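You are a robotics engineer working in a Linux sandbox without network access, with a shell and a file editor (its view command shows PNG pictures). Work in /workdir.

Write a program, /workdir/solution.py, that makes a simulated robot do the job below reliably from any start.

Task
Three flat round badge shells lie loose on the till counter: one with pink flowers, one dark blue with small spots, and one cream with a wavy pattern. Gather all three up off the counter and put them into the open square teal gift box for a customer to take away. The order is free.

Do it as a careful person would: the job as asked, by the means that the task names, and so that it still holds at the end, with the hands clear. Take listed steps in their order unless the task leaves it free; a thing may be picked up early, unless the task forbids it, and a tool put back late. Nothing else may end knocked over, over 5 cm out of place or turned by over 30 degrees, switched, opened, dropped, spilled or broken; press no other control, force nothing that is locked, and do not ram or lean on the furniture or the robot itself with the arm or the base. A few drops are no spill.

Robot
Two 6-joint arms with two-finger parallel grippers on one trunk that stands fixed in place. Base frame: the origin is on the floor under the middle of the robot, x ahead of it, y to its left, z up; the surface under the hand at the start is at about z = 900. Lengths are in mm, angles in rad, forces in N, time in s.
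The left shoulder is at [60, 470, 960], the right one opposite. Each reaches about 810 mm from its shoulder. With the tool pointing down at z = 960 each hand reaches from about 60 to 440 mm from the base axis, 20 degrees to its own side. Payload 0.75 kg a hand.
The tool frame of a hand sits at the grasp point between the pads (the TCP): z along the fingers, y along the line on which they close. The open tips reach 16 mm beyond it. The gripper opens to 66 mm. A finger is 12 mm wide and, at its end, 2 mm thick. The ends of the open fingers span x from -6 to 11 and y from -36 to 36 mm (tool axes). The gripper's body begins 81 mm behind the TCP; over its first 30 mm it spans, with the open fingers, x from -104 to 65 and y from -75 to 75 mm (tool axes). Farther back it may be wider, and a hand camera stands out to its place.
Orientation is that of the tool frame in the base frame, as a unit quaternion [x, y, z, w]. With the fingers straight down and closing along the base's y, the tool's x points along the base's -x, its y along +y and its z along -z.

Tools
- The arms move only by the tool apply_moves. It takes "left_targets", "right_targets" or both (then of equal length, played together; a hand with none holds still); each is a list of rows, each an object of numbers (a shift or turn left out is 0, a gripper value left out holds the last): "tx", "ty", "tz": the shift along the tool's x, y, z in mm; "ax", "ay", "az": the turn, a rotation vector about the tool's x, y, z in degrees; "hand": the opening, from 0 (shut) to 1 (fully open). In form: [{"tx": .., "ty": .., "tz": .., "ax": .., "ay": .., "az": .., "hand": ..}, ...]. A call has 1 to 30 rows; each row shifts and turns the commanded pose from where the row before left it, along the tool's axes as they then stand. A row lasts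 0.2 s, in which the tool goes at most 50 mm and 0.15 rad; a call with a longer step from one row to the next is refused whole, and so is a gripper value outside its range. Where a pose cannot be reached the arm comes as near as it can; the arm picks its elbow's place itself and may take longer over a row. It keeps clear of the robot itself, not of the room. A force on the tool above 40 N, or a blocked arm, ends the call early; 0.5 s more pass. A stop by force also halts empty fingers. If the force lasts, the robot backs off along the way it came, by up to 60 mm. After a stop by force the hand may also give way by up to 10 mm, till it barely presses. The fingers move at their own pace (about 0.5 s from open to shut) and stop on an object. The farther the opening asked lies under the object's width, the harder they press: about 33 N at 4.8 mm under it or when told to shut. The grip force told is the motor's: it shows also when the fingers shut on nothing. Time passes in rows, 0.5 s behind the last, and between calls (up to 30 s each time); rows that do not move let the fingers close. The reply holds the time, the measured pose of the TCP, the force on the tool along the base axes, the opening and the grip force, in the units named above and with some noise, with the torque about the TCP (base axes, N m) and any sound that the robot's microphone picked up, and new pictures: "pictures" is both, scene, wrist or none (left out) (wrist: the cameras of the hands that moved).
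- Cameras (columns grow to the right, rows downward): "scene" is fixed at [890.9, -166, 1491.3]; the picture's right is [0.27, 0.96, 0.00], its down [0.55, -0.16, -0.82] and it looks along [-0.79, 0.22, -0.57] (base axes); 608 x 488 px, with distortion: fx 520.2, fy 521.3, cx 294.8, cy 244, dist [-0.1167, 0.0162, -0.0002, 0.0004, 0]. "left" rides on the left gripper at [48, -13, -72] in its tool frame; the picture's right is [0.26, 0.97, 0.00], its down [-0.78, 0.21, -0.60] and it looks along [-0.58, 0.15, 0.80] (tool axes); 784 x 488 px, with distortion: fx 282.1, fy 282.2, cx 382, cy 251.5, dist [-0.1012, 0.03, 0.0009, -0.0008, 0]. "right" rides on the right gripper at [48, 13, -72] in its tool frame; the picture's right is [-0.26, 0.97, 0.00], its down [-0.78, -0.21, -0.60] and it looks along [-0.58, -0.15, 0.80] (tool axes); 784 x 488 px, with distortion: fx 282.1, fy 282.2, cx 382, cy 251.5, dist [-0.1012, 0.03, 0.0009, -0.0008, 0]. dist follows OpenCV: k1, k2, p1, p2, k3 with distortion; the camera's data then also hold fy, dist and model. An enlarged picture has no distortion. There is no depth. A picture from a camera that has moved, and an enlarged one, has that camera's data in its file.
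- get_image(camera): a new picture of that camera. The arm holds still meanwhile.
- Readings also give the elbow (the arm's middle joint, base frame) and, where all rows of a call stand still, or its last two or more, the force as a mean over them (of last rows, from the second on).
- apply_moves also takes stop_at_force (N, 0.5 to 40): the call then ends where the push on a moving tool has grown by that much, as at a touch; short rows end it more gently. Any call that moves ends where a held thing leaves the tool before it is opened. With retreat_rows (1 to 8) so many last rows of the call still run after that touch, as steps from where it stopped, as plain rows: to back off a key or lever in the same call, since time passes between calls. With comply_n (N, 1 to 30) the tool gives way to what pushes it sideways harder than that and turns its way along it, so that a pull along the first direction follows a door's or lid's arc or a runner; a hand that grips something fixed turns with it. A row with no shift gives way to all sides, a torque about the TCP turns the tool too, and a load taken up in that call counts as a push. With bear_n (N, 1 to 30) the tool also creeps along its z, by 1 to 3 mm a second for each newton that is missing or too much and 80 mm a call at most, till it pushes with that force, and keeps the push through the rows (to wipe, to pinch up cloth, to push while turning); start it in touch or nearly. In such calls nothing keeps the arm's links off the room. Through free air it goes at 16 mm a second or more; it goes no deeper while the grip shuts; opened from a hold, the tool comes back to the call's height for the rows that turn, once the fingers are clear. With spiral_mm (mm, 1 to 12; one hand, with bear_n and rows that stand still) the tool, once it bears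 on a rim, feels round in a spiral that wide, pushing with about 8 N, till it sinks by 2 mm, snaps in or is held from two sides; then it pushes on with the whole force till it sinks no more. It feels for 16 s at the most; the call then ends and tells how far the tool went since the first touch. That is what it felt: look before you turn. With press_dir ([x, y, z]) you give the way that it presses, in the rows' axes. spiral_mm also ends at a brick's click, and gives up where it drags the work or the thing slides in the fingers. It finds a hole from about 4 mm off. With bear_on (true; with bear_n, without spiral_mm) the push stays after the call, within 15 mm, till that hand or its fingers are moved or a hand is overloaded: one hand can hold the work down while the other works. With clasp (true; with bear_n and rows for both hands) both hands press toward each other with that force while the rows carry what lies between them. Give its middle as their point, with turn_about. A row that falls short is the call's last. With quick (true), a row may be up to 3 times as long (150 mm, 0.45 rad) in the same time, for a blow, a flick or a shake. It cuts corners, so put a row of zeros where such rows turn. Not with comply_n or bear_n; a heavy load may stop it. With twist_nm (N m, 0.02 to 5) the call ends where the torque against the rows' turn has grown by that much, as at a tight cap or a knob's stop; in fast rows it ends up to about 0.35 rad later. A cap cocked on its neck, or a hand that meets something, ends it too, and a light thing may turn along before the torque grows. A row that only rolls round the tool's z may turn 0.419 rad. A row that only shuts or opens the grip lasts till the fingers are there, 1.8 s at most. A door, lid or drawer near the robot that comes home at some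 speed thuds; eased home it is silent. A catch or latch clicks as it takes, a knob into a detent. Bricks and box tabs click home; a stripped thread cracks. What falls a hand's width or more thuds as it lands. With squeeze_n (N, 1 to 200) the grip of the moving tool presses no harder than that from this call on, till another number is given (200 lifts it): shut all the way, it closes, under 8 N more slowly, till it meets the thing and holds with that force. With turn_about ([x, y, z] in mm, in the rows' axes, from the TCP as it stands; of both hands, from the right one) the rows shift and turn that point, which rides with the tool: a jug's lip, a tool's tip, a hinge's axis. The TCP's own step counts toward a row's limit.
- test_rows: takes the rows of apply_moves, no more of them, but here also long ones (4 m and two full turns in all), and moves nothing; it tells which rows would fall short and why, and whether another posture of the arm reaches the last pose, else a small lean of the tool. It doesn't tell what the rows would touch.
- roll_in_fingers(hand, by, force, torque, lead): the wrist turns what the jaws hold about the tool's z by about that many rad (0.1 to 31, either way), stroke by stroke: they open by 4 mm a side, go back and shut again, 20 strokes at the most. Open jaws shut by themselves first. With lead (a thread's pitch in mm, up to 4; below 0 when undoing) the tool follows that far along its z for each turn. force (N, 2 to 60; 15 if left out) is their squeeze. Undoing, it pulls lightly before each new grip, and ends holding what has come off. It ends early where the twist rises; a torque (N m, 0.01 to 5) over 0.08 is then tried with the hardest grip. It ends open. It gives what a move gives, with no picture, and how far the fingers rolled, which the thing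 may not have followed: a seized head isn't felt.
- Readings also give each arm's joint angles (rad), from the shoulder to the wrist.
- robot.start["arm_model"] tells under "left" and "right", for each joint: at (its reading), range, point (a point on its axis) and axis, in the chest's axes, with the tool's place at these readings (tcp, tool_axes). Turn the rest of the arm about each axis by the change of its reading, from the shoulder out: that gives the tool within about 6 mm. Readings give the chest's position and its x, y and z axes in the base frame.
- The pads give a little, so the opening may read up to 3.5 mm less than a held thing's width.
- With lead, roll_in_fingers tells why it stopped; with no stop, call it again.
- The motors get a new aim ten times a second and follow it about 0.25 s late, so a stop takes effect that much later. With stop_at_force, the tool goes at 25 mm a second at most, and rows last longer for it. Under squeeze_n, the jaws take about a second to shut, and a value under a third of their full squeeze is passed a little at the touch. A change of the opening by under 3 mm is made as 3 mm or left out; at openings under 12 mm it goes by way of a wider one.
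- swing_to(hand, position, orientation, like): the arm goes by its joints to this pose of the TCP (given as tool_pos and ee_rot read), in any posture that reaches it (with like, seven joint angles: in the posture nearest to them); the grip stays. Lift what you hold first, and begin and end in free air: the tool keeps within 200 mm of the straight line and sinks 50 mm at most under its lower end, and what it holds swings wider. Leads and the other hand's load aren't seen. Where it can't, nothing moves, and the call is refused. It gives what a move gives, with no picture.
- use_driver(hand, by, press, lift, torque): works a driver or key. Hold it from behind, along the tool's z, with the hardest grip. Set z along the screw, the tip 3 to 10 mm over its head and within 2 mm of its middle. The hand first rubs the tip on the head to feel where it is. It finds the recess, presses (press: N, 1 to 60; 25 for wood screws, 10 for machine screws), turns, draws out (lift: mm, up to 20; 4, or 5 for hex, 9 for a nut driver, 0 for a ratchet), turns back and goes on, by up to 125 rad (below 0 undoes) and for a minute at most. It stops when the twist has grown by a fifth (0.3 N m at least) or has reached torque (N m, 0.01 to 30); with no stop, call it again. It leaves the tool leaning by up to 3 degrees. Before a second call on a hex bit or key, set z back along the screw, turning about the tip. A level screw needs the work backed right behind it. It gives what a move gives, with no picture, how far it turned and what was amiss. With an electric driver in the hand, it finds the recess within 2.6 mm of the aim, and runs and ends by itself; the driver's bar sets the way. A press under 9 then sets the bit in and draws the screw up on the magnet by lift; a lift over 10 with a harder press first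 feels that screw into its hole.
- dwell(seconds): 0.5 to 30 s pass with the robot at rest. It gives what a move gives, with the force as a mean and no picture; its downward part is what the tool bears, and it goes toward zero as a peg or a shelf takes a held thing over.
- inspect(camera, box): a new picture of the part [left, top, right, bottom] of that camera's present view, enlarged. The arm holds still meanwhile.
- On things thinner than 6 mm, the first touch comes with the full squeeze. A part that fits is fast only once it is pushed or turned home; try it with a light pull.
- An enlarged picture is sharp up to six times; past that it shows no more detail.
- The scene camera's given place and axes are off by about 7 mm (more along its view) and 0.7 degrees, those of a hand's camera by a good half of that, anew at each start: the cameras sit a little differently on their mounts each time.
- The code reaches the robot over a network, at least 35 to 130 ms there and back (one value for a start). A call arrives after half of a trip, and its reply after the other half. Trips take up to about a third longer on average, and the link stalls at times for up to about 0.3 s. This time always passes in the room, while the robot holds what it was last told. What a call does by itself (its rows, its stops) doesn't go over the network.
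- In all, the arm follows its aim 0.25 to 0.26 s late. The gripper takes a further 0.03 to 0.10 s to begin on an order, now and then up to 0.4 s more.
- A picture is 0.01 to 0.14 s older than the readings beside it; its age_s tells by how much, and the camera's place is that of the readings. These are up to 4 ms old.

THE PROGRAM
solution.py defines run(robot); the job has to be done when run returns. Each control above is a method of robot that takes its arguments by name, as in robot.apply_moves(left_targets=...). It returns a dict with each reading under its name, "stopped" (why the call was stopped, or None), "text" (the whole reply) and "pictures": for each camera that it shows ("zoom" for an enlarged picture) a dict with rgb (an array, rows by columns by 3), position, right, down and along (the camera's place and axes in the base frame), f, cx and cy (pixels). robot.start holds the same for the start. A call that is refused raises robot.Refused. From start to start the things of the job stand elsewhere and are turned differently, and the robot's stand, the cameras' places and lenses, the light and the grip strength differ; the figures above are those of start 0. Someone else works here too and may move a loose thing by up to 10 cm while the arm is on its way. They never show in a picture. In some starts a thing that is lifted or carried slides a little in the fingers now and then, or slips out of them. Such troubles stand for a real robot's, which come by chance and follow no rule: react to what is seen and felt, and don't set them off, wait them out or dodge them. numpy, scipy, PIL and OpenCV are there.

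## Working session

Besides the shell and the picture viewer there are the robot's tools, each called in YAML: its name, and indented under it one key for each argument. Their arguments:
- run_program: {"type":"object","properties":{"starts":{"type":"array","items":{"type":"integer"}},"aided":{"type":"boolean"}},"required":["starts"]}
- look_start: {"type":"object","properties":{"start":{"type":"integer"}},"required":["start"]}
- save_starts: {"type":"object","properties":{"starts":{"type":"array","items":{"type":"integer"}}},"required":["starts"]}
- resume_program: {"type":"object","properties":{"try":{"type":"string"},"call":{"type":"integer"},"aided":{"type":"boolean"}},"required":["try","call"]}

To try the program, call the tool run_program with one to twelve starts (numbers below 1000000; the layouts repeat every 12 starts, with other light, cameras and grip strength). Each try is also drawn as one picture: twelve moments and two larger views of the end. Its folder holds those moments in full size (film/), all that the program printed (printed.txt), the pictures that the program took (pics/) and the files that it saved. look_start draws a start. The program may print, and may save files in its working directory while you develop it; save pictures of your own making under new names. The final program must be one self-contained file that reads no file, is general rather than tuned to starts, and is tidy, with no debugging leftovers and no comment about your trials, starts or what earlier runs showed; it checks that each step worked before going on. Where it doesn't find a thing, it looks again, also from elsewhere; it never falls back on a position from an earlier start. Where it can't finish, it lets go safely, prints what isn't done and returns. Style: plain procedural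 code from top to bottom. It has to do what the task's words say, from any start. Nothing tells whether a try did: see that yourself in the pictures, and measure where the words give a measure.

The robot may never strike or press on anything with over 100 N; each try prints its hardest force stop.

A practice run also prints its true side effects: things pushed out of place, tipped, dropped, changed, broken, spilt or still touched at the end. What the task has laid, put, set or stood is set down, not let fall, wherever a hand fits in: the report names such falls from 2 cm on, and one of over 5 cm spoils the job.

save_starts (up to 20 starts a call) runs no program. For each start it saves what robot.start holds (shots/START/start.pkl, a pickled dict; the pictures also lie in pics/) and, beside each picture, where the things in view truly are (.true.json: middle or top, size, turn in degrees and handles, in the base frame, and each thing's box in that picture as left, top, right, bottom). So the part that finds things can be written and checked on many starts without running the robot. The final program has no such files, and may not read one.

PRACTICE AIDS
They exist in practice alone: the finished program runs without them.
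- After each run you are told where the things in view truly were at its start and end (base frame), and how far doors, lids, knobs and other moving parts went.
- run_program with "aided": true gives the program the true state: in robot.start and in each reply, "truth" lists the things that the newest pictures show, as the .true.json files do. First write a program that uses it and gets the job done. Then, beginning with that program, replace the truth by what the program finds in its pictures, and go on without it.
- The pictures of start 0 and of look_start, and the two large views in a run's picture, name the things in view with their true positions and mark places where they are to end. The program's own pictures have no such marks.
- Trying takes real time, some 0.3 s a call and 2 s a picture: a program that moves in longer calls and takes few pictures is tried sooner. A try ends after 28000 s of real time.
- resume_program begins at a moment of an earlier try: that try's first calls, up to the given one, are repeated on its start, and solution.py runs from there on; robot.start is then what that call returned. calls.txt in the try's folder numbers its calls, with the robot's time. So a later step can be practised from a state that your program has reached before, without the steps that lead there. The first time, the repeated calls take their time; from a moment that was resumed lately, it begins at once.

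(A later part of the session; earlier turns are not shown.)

run_program:
  starts: [212,213,214,215,216,217,218,219,220,221,222,223]

```text
start 212: the program ran to its end; ended at 135 s after 59 calls; force stops 0; side effects: none; picture: runs/019_start212/film.png
truly, at the start (base frame, mm): badge blank middle [291.0, 23.0, 903.0], turned -7.0 degrees; open gift box middle [326.0, -140.0, 940.0], turned -154.0 degrees; badge blank middle [410.0, 27.0, 903.0], turned 179.0 degrees; badge blank middle [470.0, 40.0, 903.0], turned -90.0 degrees; paper carrier bag middle [380.0, -320.0, 1016.0]; order card middle [300.0, 260.0, 900.0], turned -90.0 degrees; receipt printer lid middle [545.0, 205.0, 1004.0], turned to -0.0 degrees (shut 0.0, open 95.0); receipt printer middle [493.0, 170.0, 939.0], turned -90.0 degrees; pen middle [520.0, -200.0, 905.0], turned -78.0 degrees; gift card middle [264.0, 420.0, 930.0], turned -90.0 degrees; gift card middle [287.0, 420.0, 930.0], turned -90.0 degrees; gift card holder middle [275.0, 420.0, 911.0], turned -90.0 degrees; card terminal middle [430.0, 420.0, 935.0], turned -90.0 degrees
truly, at the end (base frame, mm): badge blank middle [360.0, -121.0, 907.0], turned -60.0 degrees; open gift box middle [326.0, -139.0, 940.0], turned -154.0 degrees; badge blank middle [295.0, -153.0, 907.0], turned 174.0 degrees; badge blank middle [352.0, -126.0, 914.0], turned -85.0 degrees; paper carrier bag middle [380.0, -320.0, 1016.0]; order card middle [300.0, 260.0, 900.0], turned -90.0 degrees; receipt printer lid middle [545.0, 205.0, 1004.0], turned to -0.0 degrees (shut 0.0, open 95.0); gift card middle [264.0, 420.0, 930.0], turned -90.0 degrees; gift card middle [287.0, 420.0, 930.0], turned -90.0 degrees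; receipt printer middle [493.0, 170.0, 939.0], turned -90.0 degrees; gift card holder middle [275.0, 420.0, 911.0], turned -90.0 degrees; pen middle [520.0, -200.0, 905.0], turned -78.0 degrees; card terminal middle [430.0, 420.0, 935.0], turned -90.0 degrees
truly, parts that move: receipt printer lid turns from 0 (shut) to 95 (open) degrees: -0 at the start, -0 to -0 on the way, -0 at the end; till rolls drawer slides from 0 (shut) to 390 (open) mm: 0 at the start, 0 to 0 on the way, 0 at the end; string drawer slides from 0 (shut) to 390 (open) mm: 0 at the start, 0 to 0 on the way, 0 at the end
All three badge shells lie in the gift box.

start 213: the program ran to its end; ended at 187 s after 75 calls; force stops 0; side effects: none; picture: runs/019_start213/film.png
truly, at the start (base frame, mm): badge blank middle [262.0, 178.0, 903.0], turned -89.0 degrees; open gift box middle [339.0, -99.0, 940.0], turned 10.0 degrees; badge blank middle [390.0, 60.0, 903.0], turned -90.0 degrees; badge blank middle [470.0, 40.0, 903.0], turned -90.0 degrees; order card middle [300.0, 260.0, 900.0], turned -90.0 degrees; paper carrier bag middle [381.0, -322.0, 1016.0]; receipt printer lid middle [545.0, 205.0, 1004.0], turned to -0.0 degrees (shut 0.0, open 95.0); gift card middle [287.0, 420.0, 930.0], turned -90.0 degrees; gift card middle [264.0, 420.0, 930.0], turned -90.0 degrees; gift card holder middle [275.0, 420.0, 911.0], turned -90.0 degrees; receipt printer middle [493.0, 170.0, 939.0], turned -90.0 degrees; card terminal middle [430.0, 420.0, 935.0], turned -90.0 degrees; pen middle [520.0, -200.0, 905.0], turned -78.0 degrees
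truly, at the end (base frame, mm): badge blank middle [374.0, -93.0, 907.0], turned -152.0 degrees; open gift box middle [339.0, -99.0, 940.0], turned 10.0 degrees; badge blank middle [331.0, -65.0, 911.0], turned -59.0 degrees; badge blank middle [341.0, -75.0, 920.0], turned -176.0 degrees; paper carrier bag middle [381.0, -322.0, 1016.0]; order card middle [300.0, 260.0, 900.0], turned -90.0 degrees; receipt printer lid middle [545.0, 205.0, 1004.0], turned to -0.0 degrees (shut 0.0, open 95.0); gift card middle [264.0, 420.0, 930.0], turned -90.0 degrees; gift card middle [287.0, 420.0, 930.0], turned -90.0 degrees; receipt printer middle [493.0, 170.0, 939.0], turned -90.0 degrees; gift card holder middle [275.0, 420.0, 911.0], turned -90.0 degrees; pen middle [520.0, -200.0, 905.0], turned -78.0 degrees; card terminal middle [430.0, 420.0, 935.0], turned -90.0 degrees
truly, parts that move: receipt printer lid turns from 0 (shut) to 95 (open) degrees: -0 at the start, -0 to -0 on the way, -0 at the end; till rolls drawer slides from 0 (shut) to 390 (open) mm: 0 at the start, 0 to 0 on the way, 0 at the end; string drawer slides from 0 (shut) to 390 (open) mm: 0 at the start, 0 to 0 on the way, 0 at the end
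All three badge shells lie in the gift box.

start 214: the program ran to its end; ended at 187 s after 76 calls; force stops 0; side effects: none; picture: runs/019_start214/film.png
truly, at the start (base frame, mm): badge blank middle [355.0, 175.0, 903.0], turned 17.0 degrees; open gift box middle [358.0, -78.0, 940.0], turned 98.0 degrees; badge blank middle [440.0, 110.0, 903.0], turned -90.0 degrees; badge blank middle [520.0, 90.0, 903.0], turned -90.0 degrees; paper carrier bag middle [430.0, -270.0, 1016.0]; order card middle [350.0, 310.0, 900.0], turned -90.0 degrees; gift card middle [314.0, 470.0, 930.0], turned -90.0 degrees; gift card middle [336.0, 470.0, 930.0], turned -90.0 degrees; receipt printer lid middle [595.0, 255.0, 1004.0], turned to -0.0 degrees (shut 0.0, open 95.0); gift card holder middle [325.0, 470.0, 911.0], turned -90.0 degrees; receipt printer middle [543.0, 220.0, 939.0], turned -90.0 degrees; card terminal middle [480.0, 470.0, 935.0], turned -90.0 degrees
truly, at the end (base frame, mm): badge blank middle [356.0, -108.0, 907.0], turned -41.0 degrees; open gift box middle [358.0, -78.0, 940.0], turned 98.0 degrees; badge blank middle [356.0, -54.0, 911.0], turned -128.0 degrees; badge blank middle [363.0, -119.0, 914.0], turned 179.0 degrees; paper carrier bag middle [430.0, -270.0, 1016.0]; order card middle [350.0, 310.0, 900.0], turned -90.0 degrees; receipt printer lid middle [595.0, 255.0, 1004.0], turned to -0.0 degrees (shut 0.0, open 95.0); gift card middle [314.0, 470.0, 930.0], turned -90.0 degrees; pen middle [570.0, -150.0, 905.0], turned -78.0 degrees; gift card middle [336.0, 470.0, 930.0], turned -90.0 degrees; gift card holder middle [325.0, 470.0, 911.0], turned -90.0 degrees; receipt printer middle [543.0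, 220.0, 939.0], turned -90.0 degrees
truly, parts that move: receipt printer lid turns from 0 (shut) to 95 (open) degrees: -0 at the start, -0 to -0 on the way, -0 at the end; till rolls drawer slides from 0 (shut) to 390 (open) mm: 0 at the start, 0 to 0 on the way, 0 at the end; string drawer slides from 0 (shut) to 390 (open) mm: 0 at the start, 0 to 0 on the way, 0 at the end
All three badge shells lie in the gift box.

start 215: the program ran to its end; ended at 132 s after 59 calls; force stops 0; side effects: none; picture: runs/019_start215/film.png
truly, at the start (base frame, mm): badge blank middle [298.0, 49.0, 903.0], turned 115.0 degrees; open gift box middle [314.0, -200.0, 940.0], turned 179.0 degrees; badge blank middle [390.0, 10.0, 903.0], turned -90.0 degrees; badge blank middle [470.0, -10.0, 903.0], turned -90.0 degrees; order card middle [300.0, 210.0, 900.0], turned -90.0 degrees; paper carrier bag middle [380.0, -370.0, 1016.0]; receipt printer lid middle [545.0, 155.0, 1004.0], turned to -0.0 degrees (shut 0.0, open 95.0); receipt printer middle [493.0, 120.0, 939.0], turned -90.0 degrees; gift card middle [264.0, 370.0, 930.0], turned -90.0 degrees; gift card middle [287.0, 370.0, 930.0], turned -90.0 degrees; gift card holder middle [275.0, 370.0, 911.0], turned -90.0 degrees; pen middle [520.0, -250.0, 905.0], turned -78.0 degrees; card terminal middle [430.0, 370.0, 935.0], turned -90.0 degrees
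truly, at the end (base frame, mm): badge blank middle [315.0, -162.0, 907.0], turned 137.0 degrees; open gift box middle [314.0, -199.0, 940.0], turned 179.0 degrees; badge blank middle [350.0, -199.0, 911.0], turned -147.0 degrees; badge blank middle [282.0, -199.0, 911.0], turned -122.0 degrees; order card middle [300.0, 210.0, 900.0], turned -90.0 degrees; receipt printer lid middle [545.0, 155.0, 1004.0], turned to -0.0 degrees (shut 0.0, open 95.0); paper carrier bag middle [380.0, -370.0, 1016.0]; gift card middle [264.0, 370.0, 930.0], turned -90.0 degrees; gift card middle [287.0, 370.0, 930.0], turned -90.0 degrees; gift card holder middle [275.0, 370.0, 911.0], turned -90.0 degrees; receipt printer middle [493.0, 120.0, 939.0], turned -90.0 degrees; card terminal middle [430.0, 370.0, 935.0], turned -90.0 degrees; pen middle [520.0, -250.0, 905.0], turned -78.0 degrees
truly, parts that move: receipt printer lid turns from 0 (shut) to 95 (open) degrees: -0 at the start, -0 to -0 on the way, -0 at the end; till cash key slides from 0 (shut) to 5 (open) mm: -0 at the start, -0 to -0 on the way, -0 at the end; till rolls drawer slides from 0 (shut) to 390 (open) mm: 0 at the start, 0 to 0 on the way, 0 at the end; string drawer slides from 0 (shut) to 390 (open) mm: 0 at the start, 0 to 0 on the way, 0 at the end
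All three badge shells lie in the gift box.

start 216: the program ran to its end; ended at 141 s after 55 calls; force stops 0; side effects: none; picture: runs/019_start216/film.png
truly, at the start (base frame, mm): badge blank middle [287.0, 71.0, 903.0], turned 157.0 degrees; open gift box middle [325.0, -92.0, 940.0], turned 11.0 degrees; badge blank middle [390.0, 60.0, 903.0], turned -90.0 degrees; badge blank middle [470.0, 40.0, 903.0], turned -90.0 degrees; paper carrier bag middle [380.0, -320.0, 1016.0]; order card middle [300.0, 260.0, 900.0], turned -90.0 degrees; receipt printer lid middle [545.0, 205.0, 1004.0], turned to -0.0 degrees (shut 0.0, open 95.0); gift card middle [264.0, 420.0, 930.0], turned -90.0 degrees; gift card middle [286.0, 420.0, 930.0], turned -90.0 degrees; receipt printer middle [493.0, 170.0, 939.0], turned -90.0 degrees; gift card holder middle [275.0, 420.0, 911.0], turned -90.0 degrees; card terminal middle [430.0, 420.0, 935.0], turned -90.0 degrees; pen middle [520.0, -200.0, 905.0], turned -78.0 degrees
truly, at the end (base frame, mm): badge blank middle [361.0, -87.0, 907.0], turned 102.0 degrees; open gift box middle [325.0, -92.0, 940.0], turned 11.0 degrees; badge blank middle [306.0, -57.0, 907.0], turned -83.0 degrees; badge blank middle [311.0, -116.0, 907.0], turned 131.0 degrees; paper carrier bag middle [380.0, -320.0, 1016.0]; order card middle [300.0, 260.0, 900.0], turned -90.0 degrees; receipt printer lid middle [545.0, 205.0, 1004.0], turned to -0.0 degrees (shut 0.0, open 95.0); gift card middle [264.0, 420.0, 930.0], turned -90.0 degrees; gift card middle [286.0, 420.0, 930.0], turned -90.0 degrees; receipt printer middle [493.0, 170.0, 939.0], turned -90.0 degrees; gift card holder middle [275.0, 420.0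, 911.0], turned -90.0 degrees; pen middle [520.0, -200.0, 905.0], turned -78.0 degrees; card terminal middle [430.0, 420.0, 935.0], turned -90.0 degrees
truly, parts that move: receipt printer lid turns from 0 (shut) to 95 (open) degrees: -0 at the start, -0 to -0 on the way, -0 at the end; till rolls drawer slides from 0 (shut) to 390 (open) mm: 0 at the start, 0 to 0 on the way, 0 at the end; string drawer slides from 0 (shut) to 390 (open) mm: 0 at the start, 0 to 0 on the way, 0 at the end; till cash key slides from 0 (shut) to 5 (open) mm: -0 at the start, -0 to -0 on the way, -0 at the end
All three badge shells lie in the gift box.

start 217: the program ran to its end; ended at 187 s after 74 calls; force stops 0; side effects: none; picture: runs/019_start217/film.png
truly, at the start (base frame, mm): badge blank middle [315.0, 184.0, 904.0], turned 0.0 degrees; open gift box middle [348.0, -162.0, 940.0], turned 87.0 degrees; badge blank middle [390.0, 60.0, 903.0], turned -90.0 degrees; badge blank middle [470.0, 40.0, 903.0], turned -90.0 degrees; paper carrier bag middle [380.0, -320.0, 1016.0]; order card middle [300.0, 260.0, 900.0], turned -90.0 degrees; receipt printer lid middle [545.0, 205.0, 1004.0], turned to -0.0 degrees (shut 0.0, open 95.0); pen middle [520.0, -200.0, 905.0], turned -78.0 degrees; gift card middle [264.0, 420.0, 930.0], turned -90.0 degrees; gift card middle [287.0, 420.0, 930.0], turned -90.0 degrees; receipt printer middle [493.0, 170.0, 939.0], turned -90.0 degrees; gift card holder middle [275.0, 420.0, 911.0], turned -90.0 degrees; card terminal middle [430.0, 420.0, 935.0], turned -90.0 degrees; till roll middle [650.0, 0.0, 928.0], turned -90.0 degrees
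truly, at the end (base frame, mm): badge blank middle [315.0, -158.0, 912.0], turned -111.0 degrees; open gift box middle [348.0, -163.0, 940.0], turned 87.0 degrees; badge blank middle [350.0, -127.0, 907.0], turned -61.0 degrees; badge blank middle [382.0, -166.0, 911.0], turned -122.0 degrees; paper carrier bag middle [380.0, -320.0, 1016.0]; order card middle [300.0, 258.0, 900.0], turned -90.0 degrees; receipt printer lid middle [545.0, 205.0, 1004.0], turned to -0.0 degrees (shut 0.0, open 95.0); gift card middle [264.0, 420.0, 930.0], turned -90.0 degrees; gift card middle [287.0, 420.0, 930.0], turned -90.0 degrees; gift card holder middle [275.0, 420.0, 911.0], turned -90.0 degrees; receipt printer middle [493.0, 170.0, 939.0], turned -90.0 degrees; pen middle [520.0, -200.0, 905.0], turned -78.0 degrees; card terminal middle [430.0, 420.0, 935.0], turned -90.0 degrees
truly, parts that move: receipt printer lid turns from 0 (shut) to 95 (open) degrees: -0 at the start, -0 to -0 on the way, -0 at the end; till rolls drawer slides from 0 (shut) to 390 (open) mm: 0 at the start, 0 to 0 on the way, 0 at the end; string drawer slides from 0 (shut) to 390 (open) mm: 0 at the start, 0 to 0 on the way, 0 at the end
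All three badge shells lie in the gift box.

start 218: the program ran to its end; ended at 181 s after 74 calls; force stops 0; side effects: none; picture: runs/019_start218/film.png
truly, at the start (base frame, mm): badge blank middle [302.0, 124.0, 903.0], turned 176.0 degrees; open gift box middle [353.0, -146.0, 940.0], turned -171.0 degrees; badge blank middle [390.0, 60.0, 903.0], turned -90.0 degrees; badge blank middle [472.0, -1.0, 903.0], turned 168.0 degrees; paper carrier bag middle [380.0, -320.0, 1016.0]; order card middle [300.0, 260.0, 900.0], turned -90.0 degrees; receipt printer lid middle [545.0, 205.0, 1004.0], turned to -0.0 degrees (shut 0.0, open 95.0); pen middle [520.0, -200.0, 905.0], turned -78.0 degrees; receipt printer middle [493.0, 170.0, 939.0], turned -90.0 degrees; gift card middle [264.0, 420.0, 930.0], turned -90.0 degrees; gift card middle [287.0, 420.0, 930.0], turned -90.0 degrees; gift card holder middle [275.0, 420.0, 911.0], turned -90.0 degrees; card terminal middle [430.0, 420.0, 935.0], turned -90.0 degrees
truly, at the end (base frame, mm): badge blank middle [386.0, -142.0, 911.0], turned 118.0 degrees; open gift box middle [353.0, -146.0, 940.0], turned -171.0 degrees; badge blank middle [350.0, -110.0, 907.0], turned -50.0 degrees; badge blank middle [321.0, -152.0, 911.0], turned 123.0 degrees; paper carrier bag middle [380.0, -320.0, 1016.0]; order card middle [300.0, 260.0, 900.0], turned -90.0 degrees; receipt printer lid middle [545.0, 205.0, 1004.0], turned to -0.0 degrees (shut 0.0, open 95.0); gift card middle [264.0, 420.0, 930.0], turned -90.0 degrees; gift card middle [287.0, 420.0, 930.0], turned -90.0 degrees; receipt printer middle [493.0, 170.0, 939.0], turned -90.0 degrees; pen middle [520.0, -200.0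, 905.0], turned -78.0 degrees; gift card holder middle [275.0, 420.0, 911.0], turned -90.0 degrees; card terminal middle [430.0, 420.0, 935.0], turned -90.0 degrees
truly, parts that move: receipt printer lid turns from 0 (shut) to 95 (open) degrees: -0 at the start, -0 to -0 on the way, -0 at the end; till rolls drawer slides from 0 (shut) to 390 (open) mm: 0 at the start, 0 to 0 on the way, 0 at the end; string drawer slides from 0 (shut) to 390 (open) mm: 0 at the start, 0 to 0 on the way, 0 at the end
All three badge shells lie in the gift box.

start 219: the program ran to its end; ended at 166 s after 69 calls; force stops 0; side effects: none; picture: runs/019_start219/film.png
truly, at the start (base frame, mm): badge blank middle [327.0, 61.0, 903.0], turned -43.0 degrees; open gift box middle [395.0, -184.0, 940.0], turned -138.0 degrees; badge blank middle [440.0, 10.0, 903.0], turned -90.0 degrees; badge blank middle [520.0, -10.0, 903.0], turned -90.0 degrees; order card middle [350.0, 210.0, 900.0], turned -90.0 degrees; paper carrier bag middle [430.0, -370.0, 1016.0]; gift card middle [314.0, 370.0, 930.0], turned -90.0 degrees; receipt printer lid middle [595.0, 155.0, 1004.0], turned to -0.0 degrees (shut 0.0, open 95.0); gift card middle [337.0, 370.0, 930.0], turned -90.0 degrees; gift card holder middle [325.0, 370.0, 911.0], turned -90.0 degrees; receipt printer middle [543.0, 120.0, 939.0], turned -90.0 degrees; pen middle [570.0, -250.0, 905.0], turned -78.0 degrees; card terminal middle [480.0, 370.0, 935.0], turned -90.0 degrees
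truly, at the end (base frame, mm): badge blank middle [428.0, -157.0, 907.0], turned -65.0 degrees; open gift box middle [398.0, -182.0, 940.0], turned -138.0 degrees; badge blank middle [372.0, -207.0, 907.0], turned -93.0 degrees; badge blank middle [408.0, -177.0, 914.0], turned -99.0 degrees; order card middle [350.0, 210.0, 900.0], turned -90.0 degrees; gift card middle [314.0, 370.0, 930.0], turned -90.0 degrees; gift card middle [337.0, 370.0, 930.0], turned -90.0 degrees; paper carrier bag middle [430.0, -370.0, 1016.0]; gift card holder middle [325.0, 370.0, 911.0], turned -90.0 degrees; receipt printer lid middle [595.0, 155.0, 1004.0], turned to -0.0 degrees (shut 0.0, open 95.0); card terminal middle [480.0, 370.0, 935.0], turned -90.0 degrees; receipt printer middle [543.0, 120.0, 939.0], turned -90.0 degrees
truly, parts that move: receipt printer lid turns from 0 (shut) to 95 (open) degrees: -0 at the start, -0 to -0 on the way, -0 at the end; till cash key slides from 0 (shut) to 5 (open) mm: -0 at the start, -0 to -0 on the way, -0 at the end; till rolls drawer slides from 0 (shut) to 390 (open) mm: 0 at the start, 0 to 0 on the way, 0 at the end; string drawer slides from 0 (shut) to 390 (open) mm: 0 at the start, 0 to 0 on the way, 0 at the end
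All three badge shells lie in the gift box.

start 220: the program ran to its end; ended at 132 s after 58 calls; force stops 0; side effects: none; picture: runs/019_start220/film.png
truly, at the start (base frame, mm): badge blank middle [267.0, 74.0, 903.0], turned 164.0 degrees; open gift box middle [323.0, -131.0, 940.0], turned -24.0 degrees; badge blank middle [390.0, 60.0, 903.0], turned -90.0 degrees; badge blank middle [470.0, 40.0, 903.0], turned -90.0 degrees; paper carrier bag middle [380.0, -320.0, 1016.0]; order card middle [300.0, 260.0, 900.0], turned -90.0 degrees; receipt printer lid middle [545.0, 205.0, 1004.0], turned to -0.0 degrees (shut 0.0, open 95.0); receipt printer middle [493.0, 170.0, 939.0], turned -90.0 degrees; gift card middle [264.0, 420.0, 930.0], turned -90.0 degrees; gift card middle [286.0, 420.0, 930.0], turned -90.0 degrees; gift card holder middle [275.0, 420.0, 911.0], turned -90.0 degrees; card terminal middle [430.0, 420.0, 935.0], turned -90.0 degrees; pen middle [520.0, -200.0, 905.0], turned -78.0 degrees
truly, at the end (base frame, mm): badge blank middle [333.0, -97.0, 907.0], turned 164.0 degrees; open gift box middle [322.0, -131.0, 940.0], turned -24.0 degrees; badge blank middle [311.0, -154.0, 907.0], turned -80.0 degrees; badge blank middle [353.0, -145.0, 913.0], turned -140.0 degrees; paper carrier bag middle [380.0, -320.0, 1016.0]; order card middle [300.0, 260.0, 900.0], turned -90.0 degrees; receipt printer lid middle [545.0, 205.0, 1004.0], turned to -0.0 degrees (shut 0.0, open 95.0); gift card middle [264.0, 420.0, 930.0], turned -90.0 degrees; gift card middle [286.0, 420.0, 930.0], turned -90.0 degrees; gift card holder middle [275.0, 420.0, 911.0], turned -90.0 degrees; receipt printer middle [493.0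, 170.0, 939.0], turned -90.0 degrees; pen middle [520.0, -200.0, 905.0], turned -78.0 degrees; card terminal middle [430.0, 420.0, 935.0], turned -90.0 degrees
truly, parts that move: receipt printer lid turns from 0 (shut) to 95 (open) degrees: -0 at the start, -0 to -0 on the way, -0 at the end; till rolls drawer slides from 0 (shut) to 390 (open) mm: 0 at the start, 0 to 0 on the way, 0 at the end; string drawer slides from 0 (shut) to 390 (open) mm: 0 at the start, 0 to 0 on the way, 0 at the end
All three badge shells lie in the gift box.

start 221: the program ran to its end; ended at 186 s after 76 calls; force stops 0; side effects: none; picture: runs/019_start221/film.png
truly, at the start (base frame, mm): badge blank middle [336.0, -12.0, 903.0], turned -54.0 degrees; open gift box middle [368.0, -165.0, 940.0], turned 4.0 degrees; badge blank middle [302.0, 174.0, 903.0], turned -95.0 degrees; badge blank middle [477.0, 15.0, 903.0], turned -138.0 degrees; paper carrier bag middle [379.0, -320.0, 1016.0]; order card middle [300.0, 260.0, 900.0], turned -90.0 degrees; receipt printer lid middle [545.0, 205.0, 1004.0], turned to -0.0 degrees (shut 0.0, open 95.0); pen middle [520.0, -200.0, 905.0], turned -78.0 degrees; receipt printer middle [493.0, 170.0, 939.0], turned -90.0 degrees; gift card middle [264.0, 420.0, 930.0], turned -90.0 degrees; gift card middle [287.0, 420.0, 930.0], turned -90.0 degrees; gift card holder middle [275.0, 420.0, 911.0], turned -90.0 degrees; card terminal middle [430.0, 420.0, 935.0], turned -90.0 degrees
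truly, at the end (base frame, mm): badge blank middle [362.0, -129.0, 907.0], turned -19.0 degrees; open gift box middle [366.0, -166.0, 940.0], turned 4.0 degrees; badge blank middle [367.0, -146.0, 914.0], turned -66.0 degrees; badge blank middle [358.0, -130.0, 921.0], turned -42.0 degrees; paper carrier bag middle [379.0, -320.0, 1016.0]; order card middle [300.0, 260.0, 900.0], turned -90.0 degrees; receipt printer lid middle [545.0, 205.0, 1004.0], turned to -0.0 degrees (shut 0.0, open 95.0); gift card middle [264.0, 420.0, 930.0], turned -90.0 degrees; gift card middle [287.0, 420.0, 930.0], turned -90.0 degrees; receipt printer middle [493.0, 170.0, 939.0], turned -90.0 degrees; gift card holder middle [275.0, 420.0, 911.0], turned -90.0 degrees; pen middle [520.0, -200.0, 905.0], turned -78.0 degrees; card terminal middle [430.0, 420.0, 935.0], turned -90.0 degrees
truly, parts that move: receipt printer lid turns from 0 (shut) to 95 (open) degrees: -0 at the start, -0 to -0 on the way, -0 at the end; till rolls drawer slides from 0 (shut) to 390 (open) mm: 0 at the start, 0 to 0 on the way, 0 at the end; string drawer slides from 0 (shut) to 390 (open) mm: 0 at the start, 0 to 0 on the way, 0 at the end
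All three badge shells lie in the gift box.

start 222: the program ran to its end; ended at 166 s after 64 calls; force stops 1, the hardest at 40 N; side effects: none; picture: runs/019_start222/film.png
truly, at the start (base frame, mm): badge blank middle [352.0, -15.0, 903.0], turned 8.0 degrees; open gift box middle [299.0, -154.0, 940.0], turned -94.0 degrees; badge blank middle [390.0, 60.0, 903.0], turned -90.0 degrees; badge blank middle [473.0, -52.0, 903.0], turned 110.0 degrees; gift card middle [287.0, 420.0, 930.0], turned -90.0 degrees; gift card middle [264.0, 420.0, 930.0], turned -90.0 degrees; gift card holder middle [275.0, 420.0, 911.0], turned -90.0 degrees; till cash key middle [350.0, 700.0, 1046.0], slid to -0.0 (shut 0.0, open 5.0); card terminal middle [430.0, 420.0, 935.0], turned -90.0 degrees; paper carrier bag middle [380.0, -320.0, 1016.0]; till no sale key middle [445.0, 700.0, 1046.0], slid to -0.0 (shut 0.0, open 5.0); till card key middle [350.0, 770.0, 1046.0], slid to -0.0 (shut 0.0, open 5.0); order card middle [300.0, 260.0, 900.0], turned -90.0 degrees; till void key middle [445.0, 770.0, 1046.0], slid to -0.0 (shut 0.0, open 5.0); pen middle [520.0, -200.0, 905.0], turned -78.0 degrees; receipt printer lid middle [545.0, 205.0, 1004.0], turned to -0.0 degrees (shut 0.0, open 95.0)
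truly, at the end (base frame, mm): badge blank middle [245.0, -190.0, 907.0], turned 138.0 degrees; open gift box middle [300.0, -159.0, 940.0], turned -94.0 degrees; badge blank middle [301.0, -124.0, 907.0], turned -49.0 degrees; badge blank middle [332.0, -162.0, 911.0], turned 98.0 degrees; order card middle [300.0, 260.0, 900.0], turned -90.0 degrees; paper carrier bag middle [380.0, -320.0, 1016.0]; receipt printer lid middle [545.0, 205.0, 1004.0], turned to -0.0 degrees (shut 0.0, open 95.0); gift card middle [264.0, 420.0, 930.0], turned -90.0 degrees; gift card middle [287.0, 420.0, 930.0], turned -90.0 degrees; gift card holder middle [275.0, 420.0, 911.0], turned -90.0 degrees; receipt printer middle [493.0, 170.0, 939.0], turned -90.0 degrees; pen middle [520.0, -200.0, 905.0], turned -78.0 degrees; card terminal middle [430.0, 420.0, 935.0], turned -90.0 degrees
truly, parts that move: till cash key slides from 0 (shut) to 5 (open) mm: -0 at the start, -0 to -0 on the way, -0 at the end; till no sale key slides from 0 (shut) to 5 (open) mm: -0 at the start, -0 to -0 on the way, -0 at the end; till card key slides from 0 (shut) to 5 (open) mm: -0 at the start, -0 to -0 on the way, -0 at the end; till void key slides from 0 (shut) to 5 (open) mm: -0 at the start, -0 to -0 on the way, -0 at the end; receipt printer lid turns from 0 (shut) to 95 (open) degrees: -0 at the start, -0 to -0 on the way, -0 at the end; till rolls drawer slides from 0 (shut) to 390 (open) mm: 0 at the start, 0 to 0 on the way, 0 at the end; string drawer slides from 0 (shut) to 390 (open) mm: 0 at the start, 0 to 0 on the way, 0 at the end
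All three badge shells lie in the gift box.

start 223: the program ran to its end; ended at 170 s after 70 calls; force stops 0; side effects: none; picture: runs/019_start223/film.png
truly, at the start (base frame, mm): badge blank middle [265.0, 136.0, 903.0], turned 126.0 degrees; open gift box middle [343.0, -135.0, 940.0], turned 2.0 degrees; badge blank middle [393.0, 24.0, 903.0], turned -78.0 degrees; badge blank middle [470.0, 40.0, 903.0], turned -90.0 degrees; paper carrier bag middle [380.0, -320.0, 1016.0]; order card middle [300.0, 260.0, 900.0], turned -90.0 degrees; receipt printer lid middle [545.0, 205.0, 1004.0], turned to -0.0 degrees (shut 0.0, open 95.0); gift card middle [264.0, 420.0, 930.0], turned -90.0 degrees; gift card middle [286.0, 420.0, 930.0], turned -90.0 degrees; pen middle [520.0, -200.0, 905.0], turned -78.0 degrees; receipt printer middle [493.0, 170.0, 939.0], turned -90.0 degrees; gift card holder middle [275.0, 420.0, 911.0], turned -90.0 degrees; card terminal middle [430.0, 420.0, 935.0], turned -90.0 degrees
truly, at the end (base frame, mm): badge blank middle [329.0, -99.0, 907.0], turned 153.0 degrees; open gift box middle [329.0, -136.0, 940.0], turned 2.0 degrees; badge blank middle [365.0, -135.0, 911.0], turned -132.0 degrees; badge blank middle [278.0, -132.0, 907.0], turned -124.0 degrees; paper carrier bag middle [380.0, -320.0, 1016.0]; order card middle [300.0, 260.0, 900.0], turned -90.0 degrees; receipt printer lid middle [545.0, 205.0, 1004.0], turned to -0.0 degrees (shut 0.0, open 95.0); gift card middle [264.0, 420.0, 930.0], turned -90.0 degrees; gift card middle [286.0, 420.0, 930.0], turned -90.0 degrees; receipt printer middle [493.0, 170.0, 939.0], turned -90.0 degrees; gift card holder middle [275.0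, 420.0, 911.0], turned -90.0 degrees; pen middle [520.0, -200.0, 905.0], turned -78.0 degrees; card terminal middle [430.0, 420.0, 935.0], turned -90.0 degrees
truly, parts that move: receipt printer lid turns from 0 (shut) to 95 (open) degrees: -0 at the start, -0 to -0 on the way, -0 at the end; till cash key slides from 0 (shut) to 5 (open) mm: -0 at the start, -0 to -0 on the way, -0 at the end; till rolls drawer slides from 0 (shut) to 390 (open) mm: 0 at the start, 0 to 0 on the way, 0 at the end; string drawer slides from 0 (shut) to 390 (open) mm: 0 at the start, 0 to 0 on the way, 0 at the end
All three badge shells lie in the gift box.
```

```bash
cd /workdir && cmp solution.py v/solution_final2.py && echo same && wc -l solution.py && ls -d runs/019* && ls runs/019_start216 && for d in runs/019_start*; do echo "== $d: $(wc -l < $d/calls.txt) calls"; cat $d/printed.txt; done
```

```text
same
1373 solution.py
runs/019_start212
runs/019_start213
runs/019_start214
runs/019_start215
runs/019_start216
runs/019_start217
runs/019_start218
runs/019_start219
runs/019_start220
runs/019_start221
runs/019_start222
runs/019_start223
calls.txt
film
film.png
pics
printed.txt
solution.py
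== runs/019_start212: 59 calls
All three badge shells lie in the gift box.
== runs/019_start213: 75 calls
All three badge shells lie in the gift box.
== runs/019_start214: 76 calls
All three badge shells lie in the gift box.
== runs/019_start215: 59 calls
All three badge shells lie in the gift box.
== runs/019_start216: 55 calls
All three badge shells lie in the gift box.
== runs/019_start217: 74 calls
All three badge shells lie in the gift box.
== runs/019_start218: 74 calls
All three badge shells lie in the gift box.
== runs/019_start219: 69 calls
All three badge shells lie in the gift box.
== runs/019_start220: 58 calls
All three badge shells lie in the gift box.
== runs/019_start221: 76 calls
All three badge shells lie in the gift box.
== runs/019_start222: 64 calls
All three badge shells lie in the gift box.
== runs/019_start223: 70 calls
All three badge shells lie in the gift box.
```

```bash
cd /workdir && cat runs/019_start216/calls.txt | cut -c1-220; echo; cat runs/019_start222/calls.txt | cut -c1-220
```

```text
1 0.8 s swing_to
2 1.7 s swing_to
3 4.5 s apply_moves
4 7.3 s apply_moves
5 8.2 s apply_moves
6 11.0 s apply_moves
7 11.8 s apply_moves
8 15.3 s apply_moves
9 16.1 s apply_moves
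10 27.5 s apply_moves
11 30.8 s apply_moves
12 33.5 s apply_moves
13 35.7 s apply_moves
14 37.6 s apply_moves
15 39.5 s apply_moves
16 41.9 s apply_moves
17 44.6 s apply_moves
18 48.5 s apply_moves
19 50.5 s apply_moves
20 52.6 s apply_moves
21 54.6 s apply_moves
22 56.6 s apply_moves
23 58.1 s apply_moves
24 60.7 s apply_moves
25 67.2 s apply_moves
26 71.9 s apply_moves
27 74.4 s apply_moves
28 76.3 s apply_moves
29 78.0 s apply_moves
30 79.8 s apply_moves
31 81.5 s apply_moves
32 84.2 s apply_moves
33 86.6 s apply_moves
34 88.5 s apply_moves
35 90.6 s apply_moves
36 92.6 s apply_moves
37 94.6 s apply_moves
38 96.7 s apply_moves
39 99.3 s apply_moves
40 105.4 s apply_moves
41 110.7 s apply_moves
42 113.3 s apply_moves
43 115.3 s apply_moves
44 117.0 s apply_moves
45 118.7 s apply_moves
46 120.8 s apply_moves
47 123.3 s apply_moves
48 127.3 s apply_moves
49 129.2 s apply_moves
50 132.8 s apply_moves
51 133.7 s apply_moves
52 136.5 s apply_moves
53 137.4 s apply_moves
54 140.4 s apply_moves
55 141.3 s apply_moves

1 0.8 s swing_to
2 1.6 s swing_to
3 4.4 s apply_moves
4 7.5 s apply_moves
5 8.3 s apply_moves
6 11.1 s apply_moves
7 11.9 s apply_moves
8 15.5 s apply_moves
9 16.3 s apply_moves
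10 27.5 s apply_moves
11 30.9 s apply_moves
12 34.1 s apply_moves
13 36.9 s apply_moves
14 41.7 s apply_moves
15 42.5 s apply_moves
16 45.3 s apply_moves
17 46.0 s apply_moves
18 49.1 s apply_moves
19 49.8 s apply_moves
20 57.9 s apply_moves
21 61.3 s apply_moves
22 64.2 s apply_moves
23 66.6 s apply_moves
24 68.7 s apply_moves
25 71.0 s apply_moves
26 73.8 s apply_moves
27 76.1 s apply_moves
28 79.3 s apply_moves
29 81.3 s apply_moves
30 83.5 s apply_moves
31 85.6 s apply_moves
32 87.6 s apply_moves
33 88.6 s apply_moves
34 91.0 s apply_moves
35 97.2 s apply_moves
36 100.3 s apply_moves
37 102.6 s apply_moves
38 104.7 s apply_moves
39 106.8 s apply_moves
40 109.5 s apply_moves
41 112.0 s apply_moves
42 115.5 s apply_moves
43 117.4 s apply_moves
44 119.3 s apply_moves
45 121.3 s apply_moves
46 123.2 s apply_moves
47 124.4 s apply_moves
48 126.8 s apply_moves
49 132.3 s apply_moves
50 134.9 s apply_moves
51 137.2 s apply_moves
52 139.1 s apply_moves
53 141.1 s apply_moves
54 143.5 s apply_moves
55 145.1 s apply_moves
56 149.3 s apply_moves
57 151.5 s apply_moves
58 152.9 s apply_moves
59 157.6 s apply_moves
60 158.4 s apply_moves
61 161.2 s apply_moves
62 161.9 s apply_moves
63 165.2 s apply_moves
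64 165.9 s apply_moves
```

View /workdir/runs/019_start216/film.png

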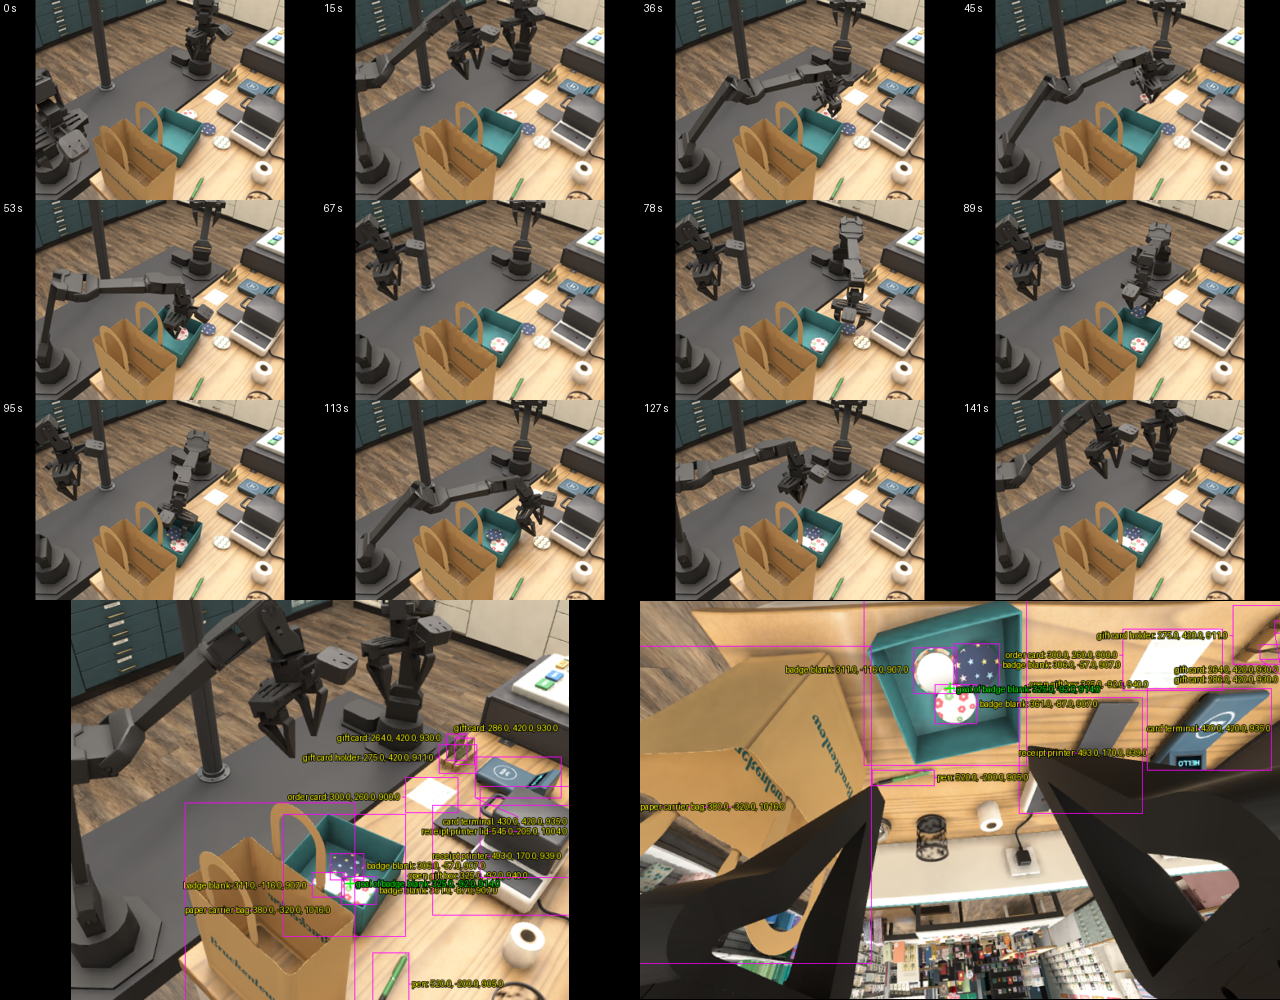

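View /workdir/runs/019_start222/film.png

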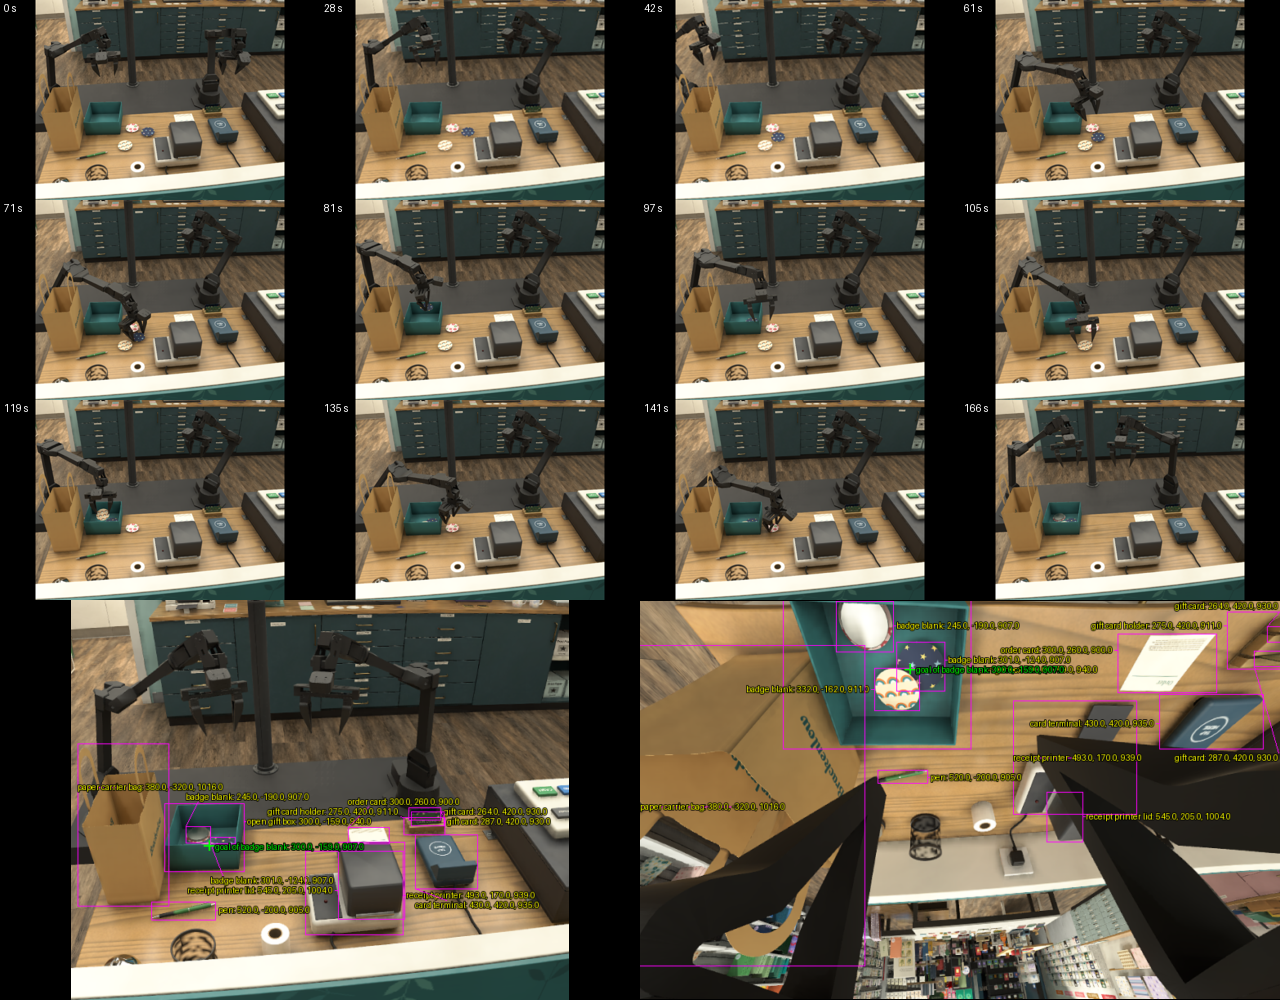

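```bash
cd /workdir && ls runs/019_start216/pics | grep png | tr '\n' ' '; echo; ls runs/019_start222/pics | grep png | tr '\n' ' '; echo; grep -n "^def " solution.py
```

```text
000_left.png 000_right.png 000_scene.png 006_scene.png 008_left.png 011_right.png 014_right.png 014_scene.png 015_right.png 015_scene.png 016_right.png 016_scene.png 017_right.png 017_scene.png 018_right.png 018_scene.png 022_right.png 022_scene.png 023_right.png 023_scene.png 024_right.png 024_scene.png 025_right.png 025_scene.png 026_right.png 026_scene.png 028_right.png 031_left.png 031_scene.png 032_left.png 032_scene.png 033_left.png 033_scene.png 034_left.png 034_scene.png 035_left.png 035_scene.png 038_left.png 038_scene.png 039_left.png 039_scene.png 040_left.png 040_scene.png 041_left.png 041_scene.png 042_left.png 042_scene.png 044_left.png 047_right.png 047_scene.png 048_right.png 048_scene.png 049_right.png 049_scene.png 050_right.png 050_scene.png 051_right.png 051_scene.png 054_right.png 054_scene.png 057_scene.png 059_left.png 061_right.png 
000_left.png 000_right.png 000_scene.png 006_scene.png 008_left.png 011_right.png 014_right.png 014_scene.png 015_right.png 015_scene.png 019_scene.png 021_left.png 024_right.png 027_right.png 027_scene.png 028_right.png 028_scene.png 029_right.png 029_scene.png 030_right.png 030_scene.png 031_right.png 031_scene.png 035_right.png 035_scene.png 036_right.png 036_scene.png 037_right.png 037_scene.png 038_right.png 038_scene.png 039_right.png 039_scene.png 041_right.png 042_right.png 042_scene.png 043_right.png 043_scene.png 044_right.png 044_scene.png 045_right.png 045_scene.png 046_right.png 046_scene.png 049_right.png 049_scene.png 050_right.png 050_scene.png 051_right.png 051_scene.png 052_right.png 052_scene.png 053_right.png 053_scene.png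 055_right.png 056_right.png 056_scene.png 057_right.png 057_scene.png 058_right.png 058_scene.png 059_right.png 059_scene.png 060_right.png 060_scene.png 063_right.png 063_scene.png 064_right.png 064_scene.png 067_scene.png 069_left.png 071_right.png 
90:def spin(vector):
95:def turn(axis, angle):
99:def spin_between(a, b):
104:def unit(v):
108:def tool_pose(aim):
117:def backed(aim, rise):
122:def to_world(place, points):
127:def to_local(place, points):
131:def wrist_reach(hand, pos, rot):
136:def solve_joints(hand, pos, rot):
149:def link_frames(hand, joints):
159:def prism(front, back, spacing):
172:def gripper_parts(hand):
194:def arm_parts(hand, pos, rot, opening=FULL_OPENING):
203:def distances(places, points):
215:def hidden(places, eye, points):
228:def in_box(places, point):
232:def loose(places):
239:def tones(rgb):
246:def make_view(picture):
258:def project(view, points):
271:def sample(image, uv):
277:def cover(view, parts, border):
290:def top_view(view, height, corners, step):
299:def edge_field(tone, free):
306:def line_pieces(a, b, count):
312:def ring_pieces(centre, radius, slope=(0.0, 0.0), count=90):
320:def block_pieces(blocks, spacing):
330:def piece_pixels(view, pieces):
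337:def find_edges(view, uv, across, width):
355:def fit_outline(views, outline, spread, widths, shown=True):
387:def share(part, whole):
393:def counter_tone(view):
400:def paint_map(view, paint):
410:def match_shape(view, name, places, paint, edges):
429:def outline_of(name, place):
435:def shape_pieces(name):
447:def support(name, on_edge, in_sight):
460:def refit_thing(views, name, known):
469:def find_thing(views, name, known):
494:def ring_score(edges, radius):
505:def find_discs(view, known, height, corners, radius):
525:def badge_kind(view, known, middle, wood):
559:def find_badges(view, known):
570:def finger_pieces(opening):
580:def measure_mount(view, pos, rot, opening):
595:def read_pose(cell, arm):
601:def true_pose(cell, arm):
607:def opening_of(cell, arm):
611:def moved_view(view, error):
618:def correct(cell, view, error):
626:def camera_view(cell, camera):
646:def on_level(view, uv, height):
654:def merge_badges(cell, views):
682:def align(cell, views, camera_slacks, widths, adopt=True):
717:def update_thing(cell, views, name, least):
733:def sort_badges(cell, badges):
758:def update_places(cell, views):
784:def other_arm(cell, arm):
788:def pose_to_read(arm, aim):
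794:def joints_for(arm, aim):
798:def span_of(arm, aim):
802:def can_reach(arm, aim):
809:def outward(arm, point):
815:def raised(arm, aim, rise):
825:def line(start, end, size=22.0):
832:def low_aim(point, heading, lean):
838:def grip_aim(badge, heading, lean):
842:def room_at(places, arm, aim, load=None):
849:def boxed_points(cell):
853:def posture_cost(arm, aim):
862:def room_cost(cell, arm, aim, load):
879:def screened(places, arm, aim, badge):
886:def sight_cost(cell, arm, grip):
892:def cheapest(cell, arm, choices, load=None):
907:def plan_grip(cell, arm, point):
919:def level_load(lean):
925:def laying_choices(point, heading, grip_lean):
932:def overlaps(cell, point):
938:def surface_at(cell, point):
945:def plan_box_spot(cell, arm, grip_lean):
958:def bare_spots(views, places):
971:def plan_handover(cell, arm, grip_lean):
989:def choose_job(cell):
1008:def plan_route(places, arm, end, load):
1033:def rows_between(a, b):
1042:def read_joints(cell, arm):
1046:def true_aim(cell, arm):
1054:def settle(cell, arm):
1066:def play(cell, arm, rows, **options):
1083:def lag_of(cell, arm):
1088:def turn_joints(cell, arm, goals, aim, **options):
1108:def follow(cell, arm, aims, **options):
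1113:def step_to(cell, arm, aim, touching):
1128:def travel(cell, arm, aim, **options):
1134:def back_off(cell, arm, **options):
1143:def withdraw(cell, arm, aim):
1151:def set_fingers(cell, arm, opening):
1157:def look_from(cell, arm, aim, camera):
1164:def survey(cell, lookout):
1175:def working_views(cell, arm):
1180:def disc_near(cell, view, kind, point, leeway):
1187:def sight_badge(cell, arm, kind, leeway, widths):
1198:def miss_of(cell, arm, aim):
1203:def come_down(cell, arm, kind, grip):
1234:def let_go(cell, arm):
1243:def still_holds(cell, arm):
1250:def pick_up(cell, arm, kind, grip):
1264:def lower_onto(cell, arm, spot, to_box):
1287:def release(cell, arm):
1302:def put_back(cell, arm, grip):
1310:def set_down(cell, arm, grip, to_box):
1328:def all_boxed(cell):
1332:def gather(cell):
1357:def run(robot):
```

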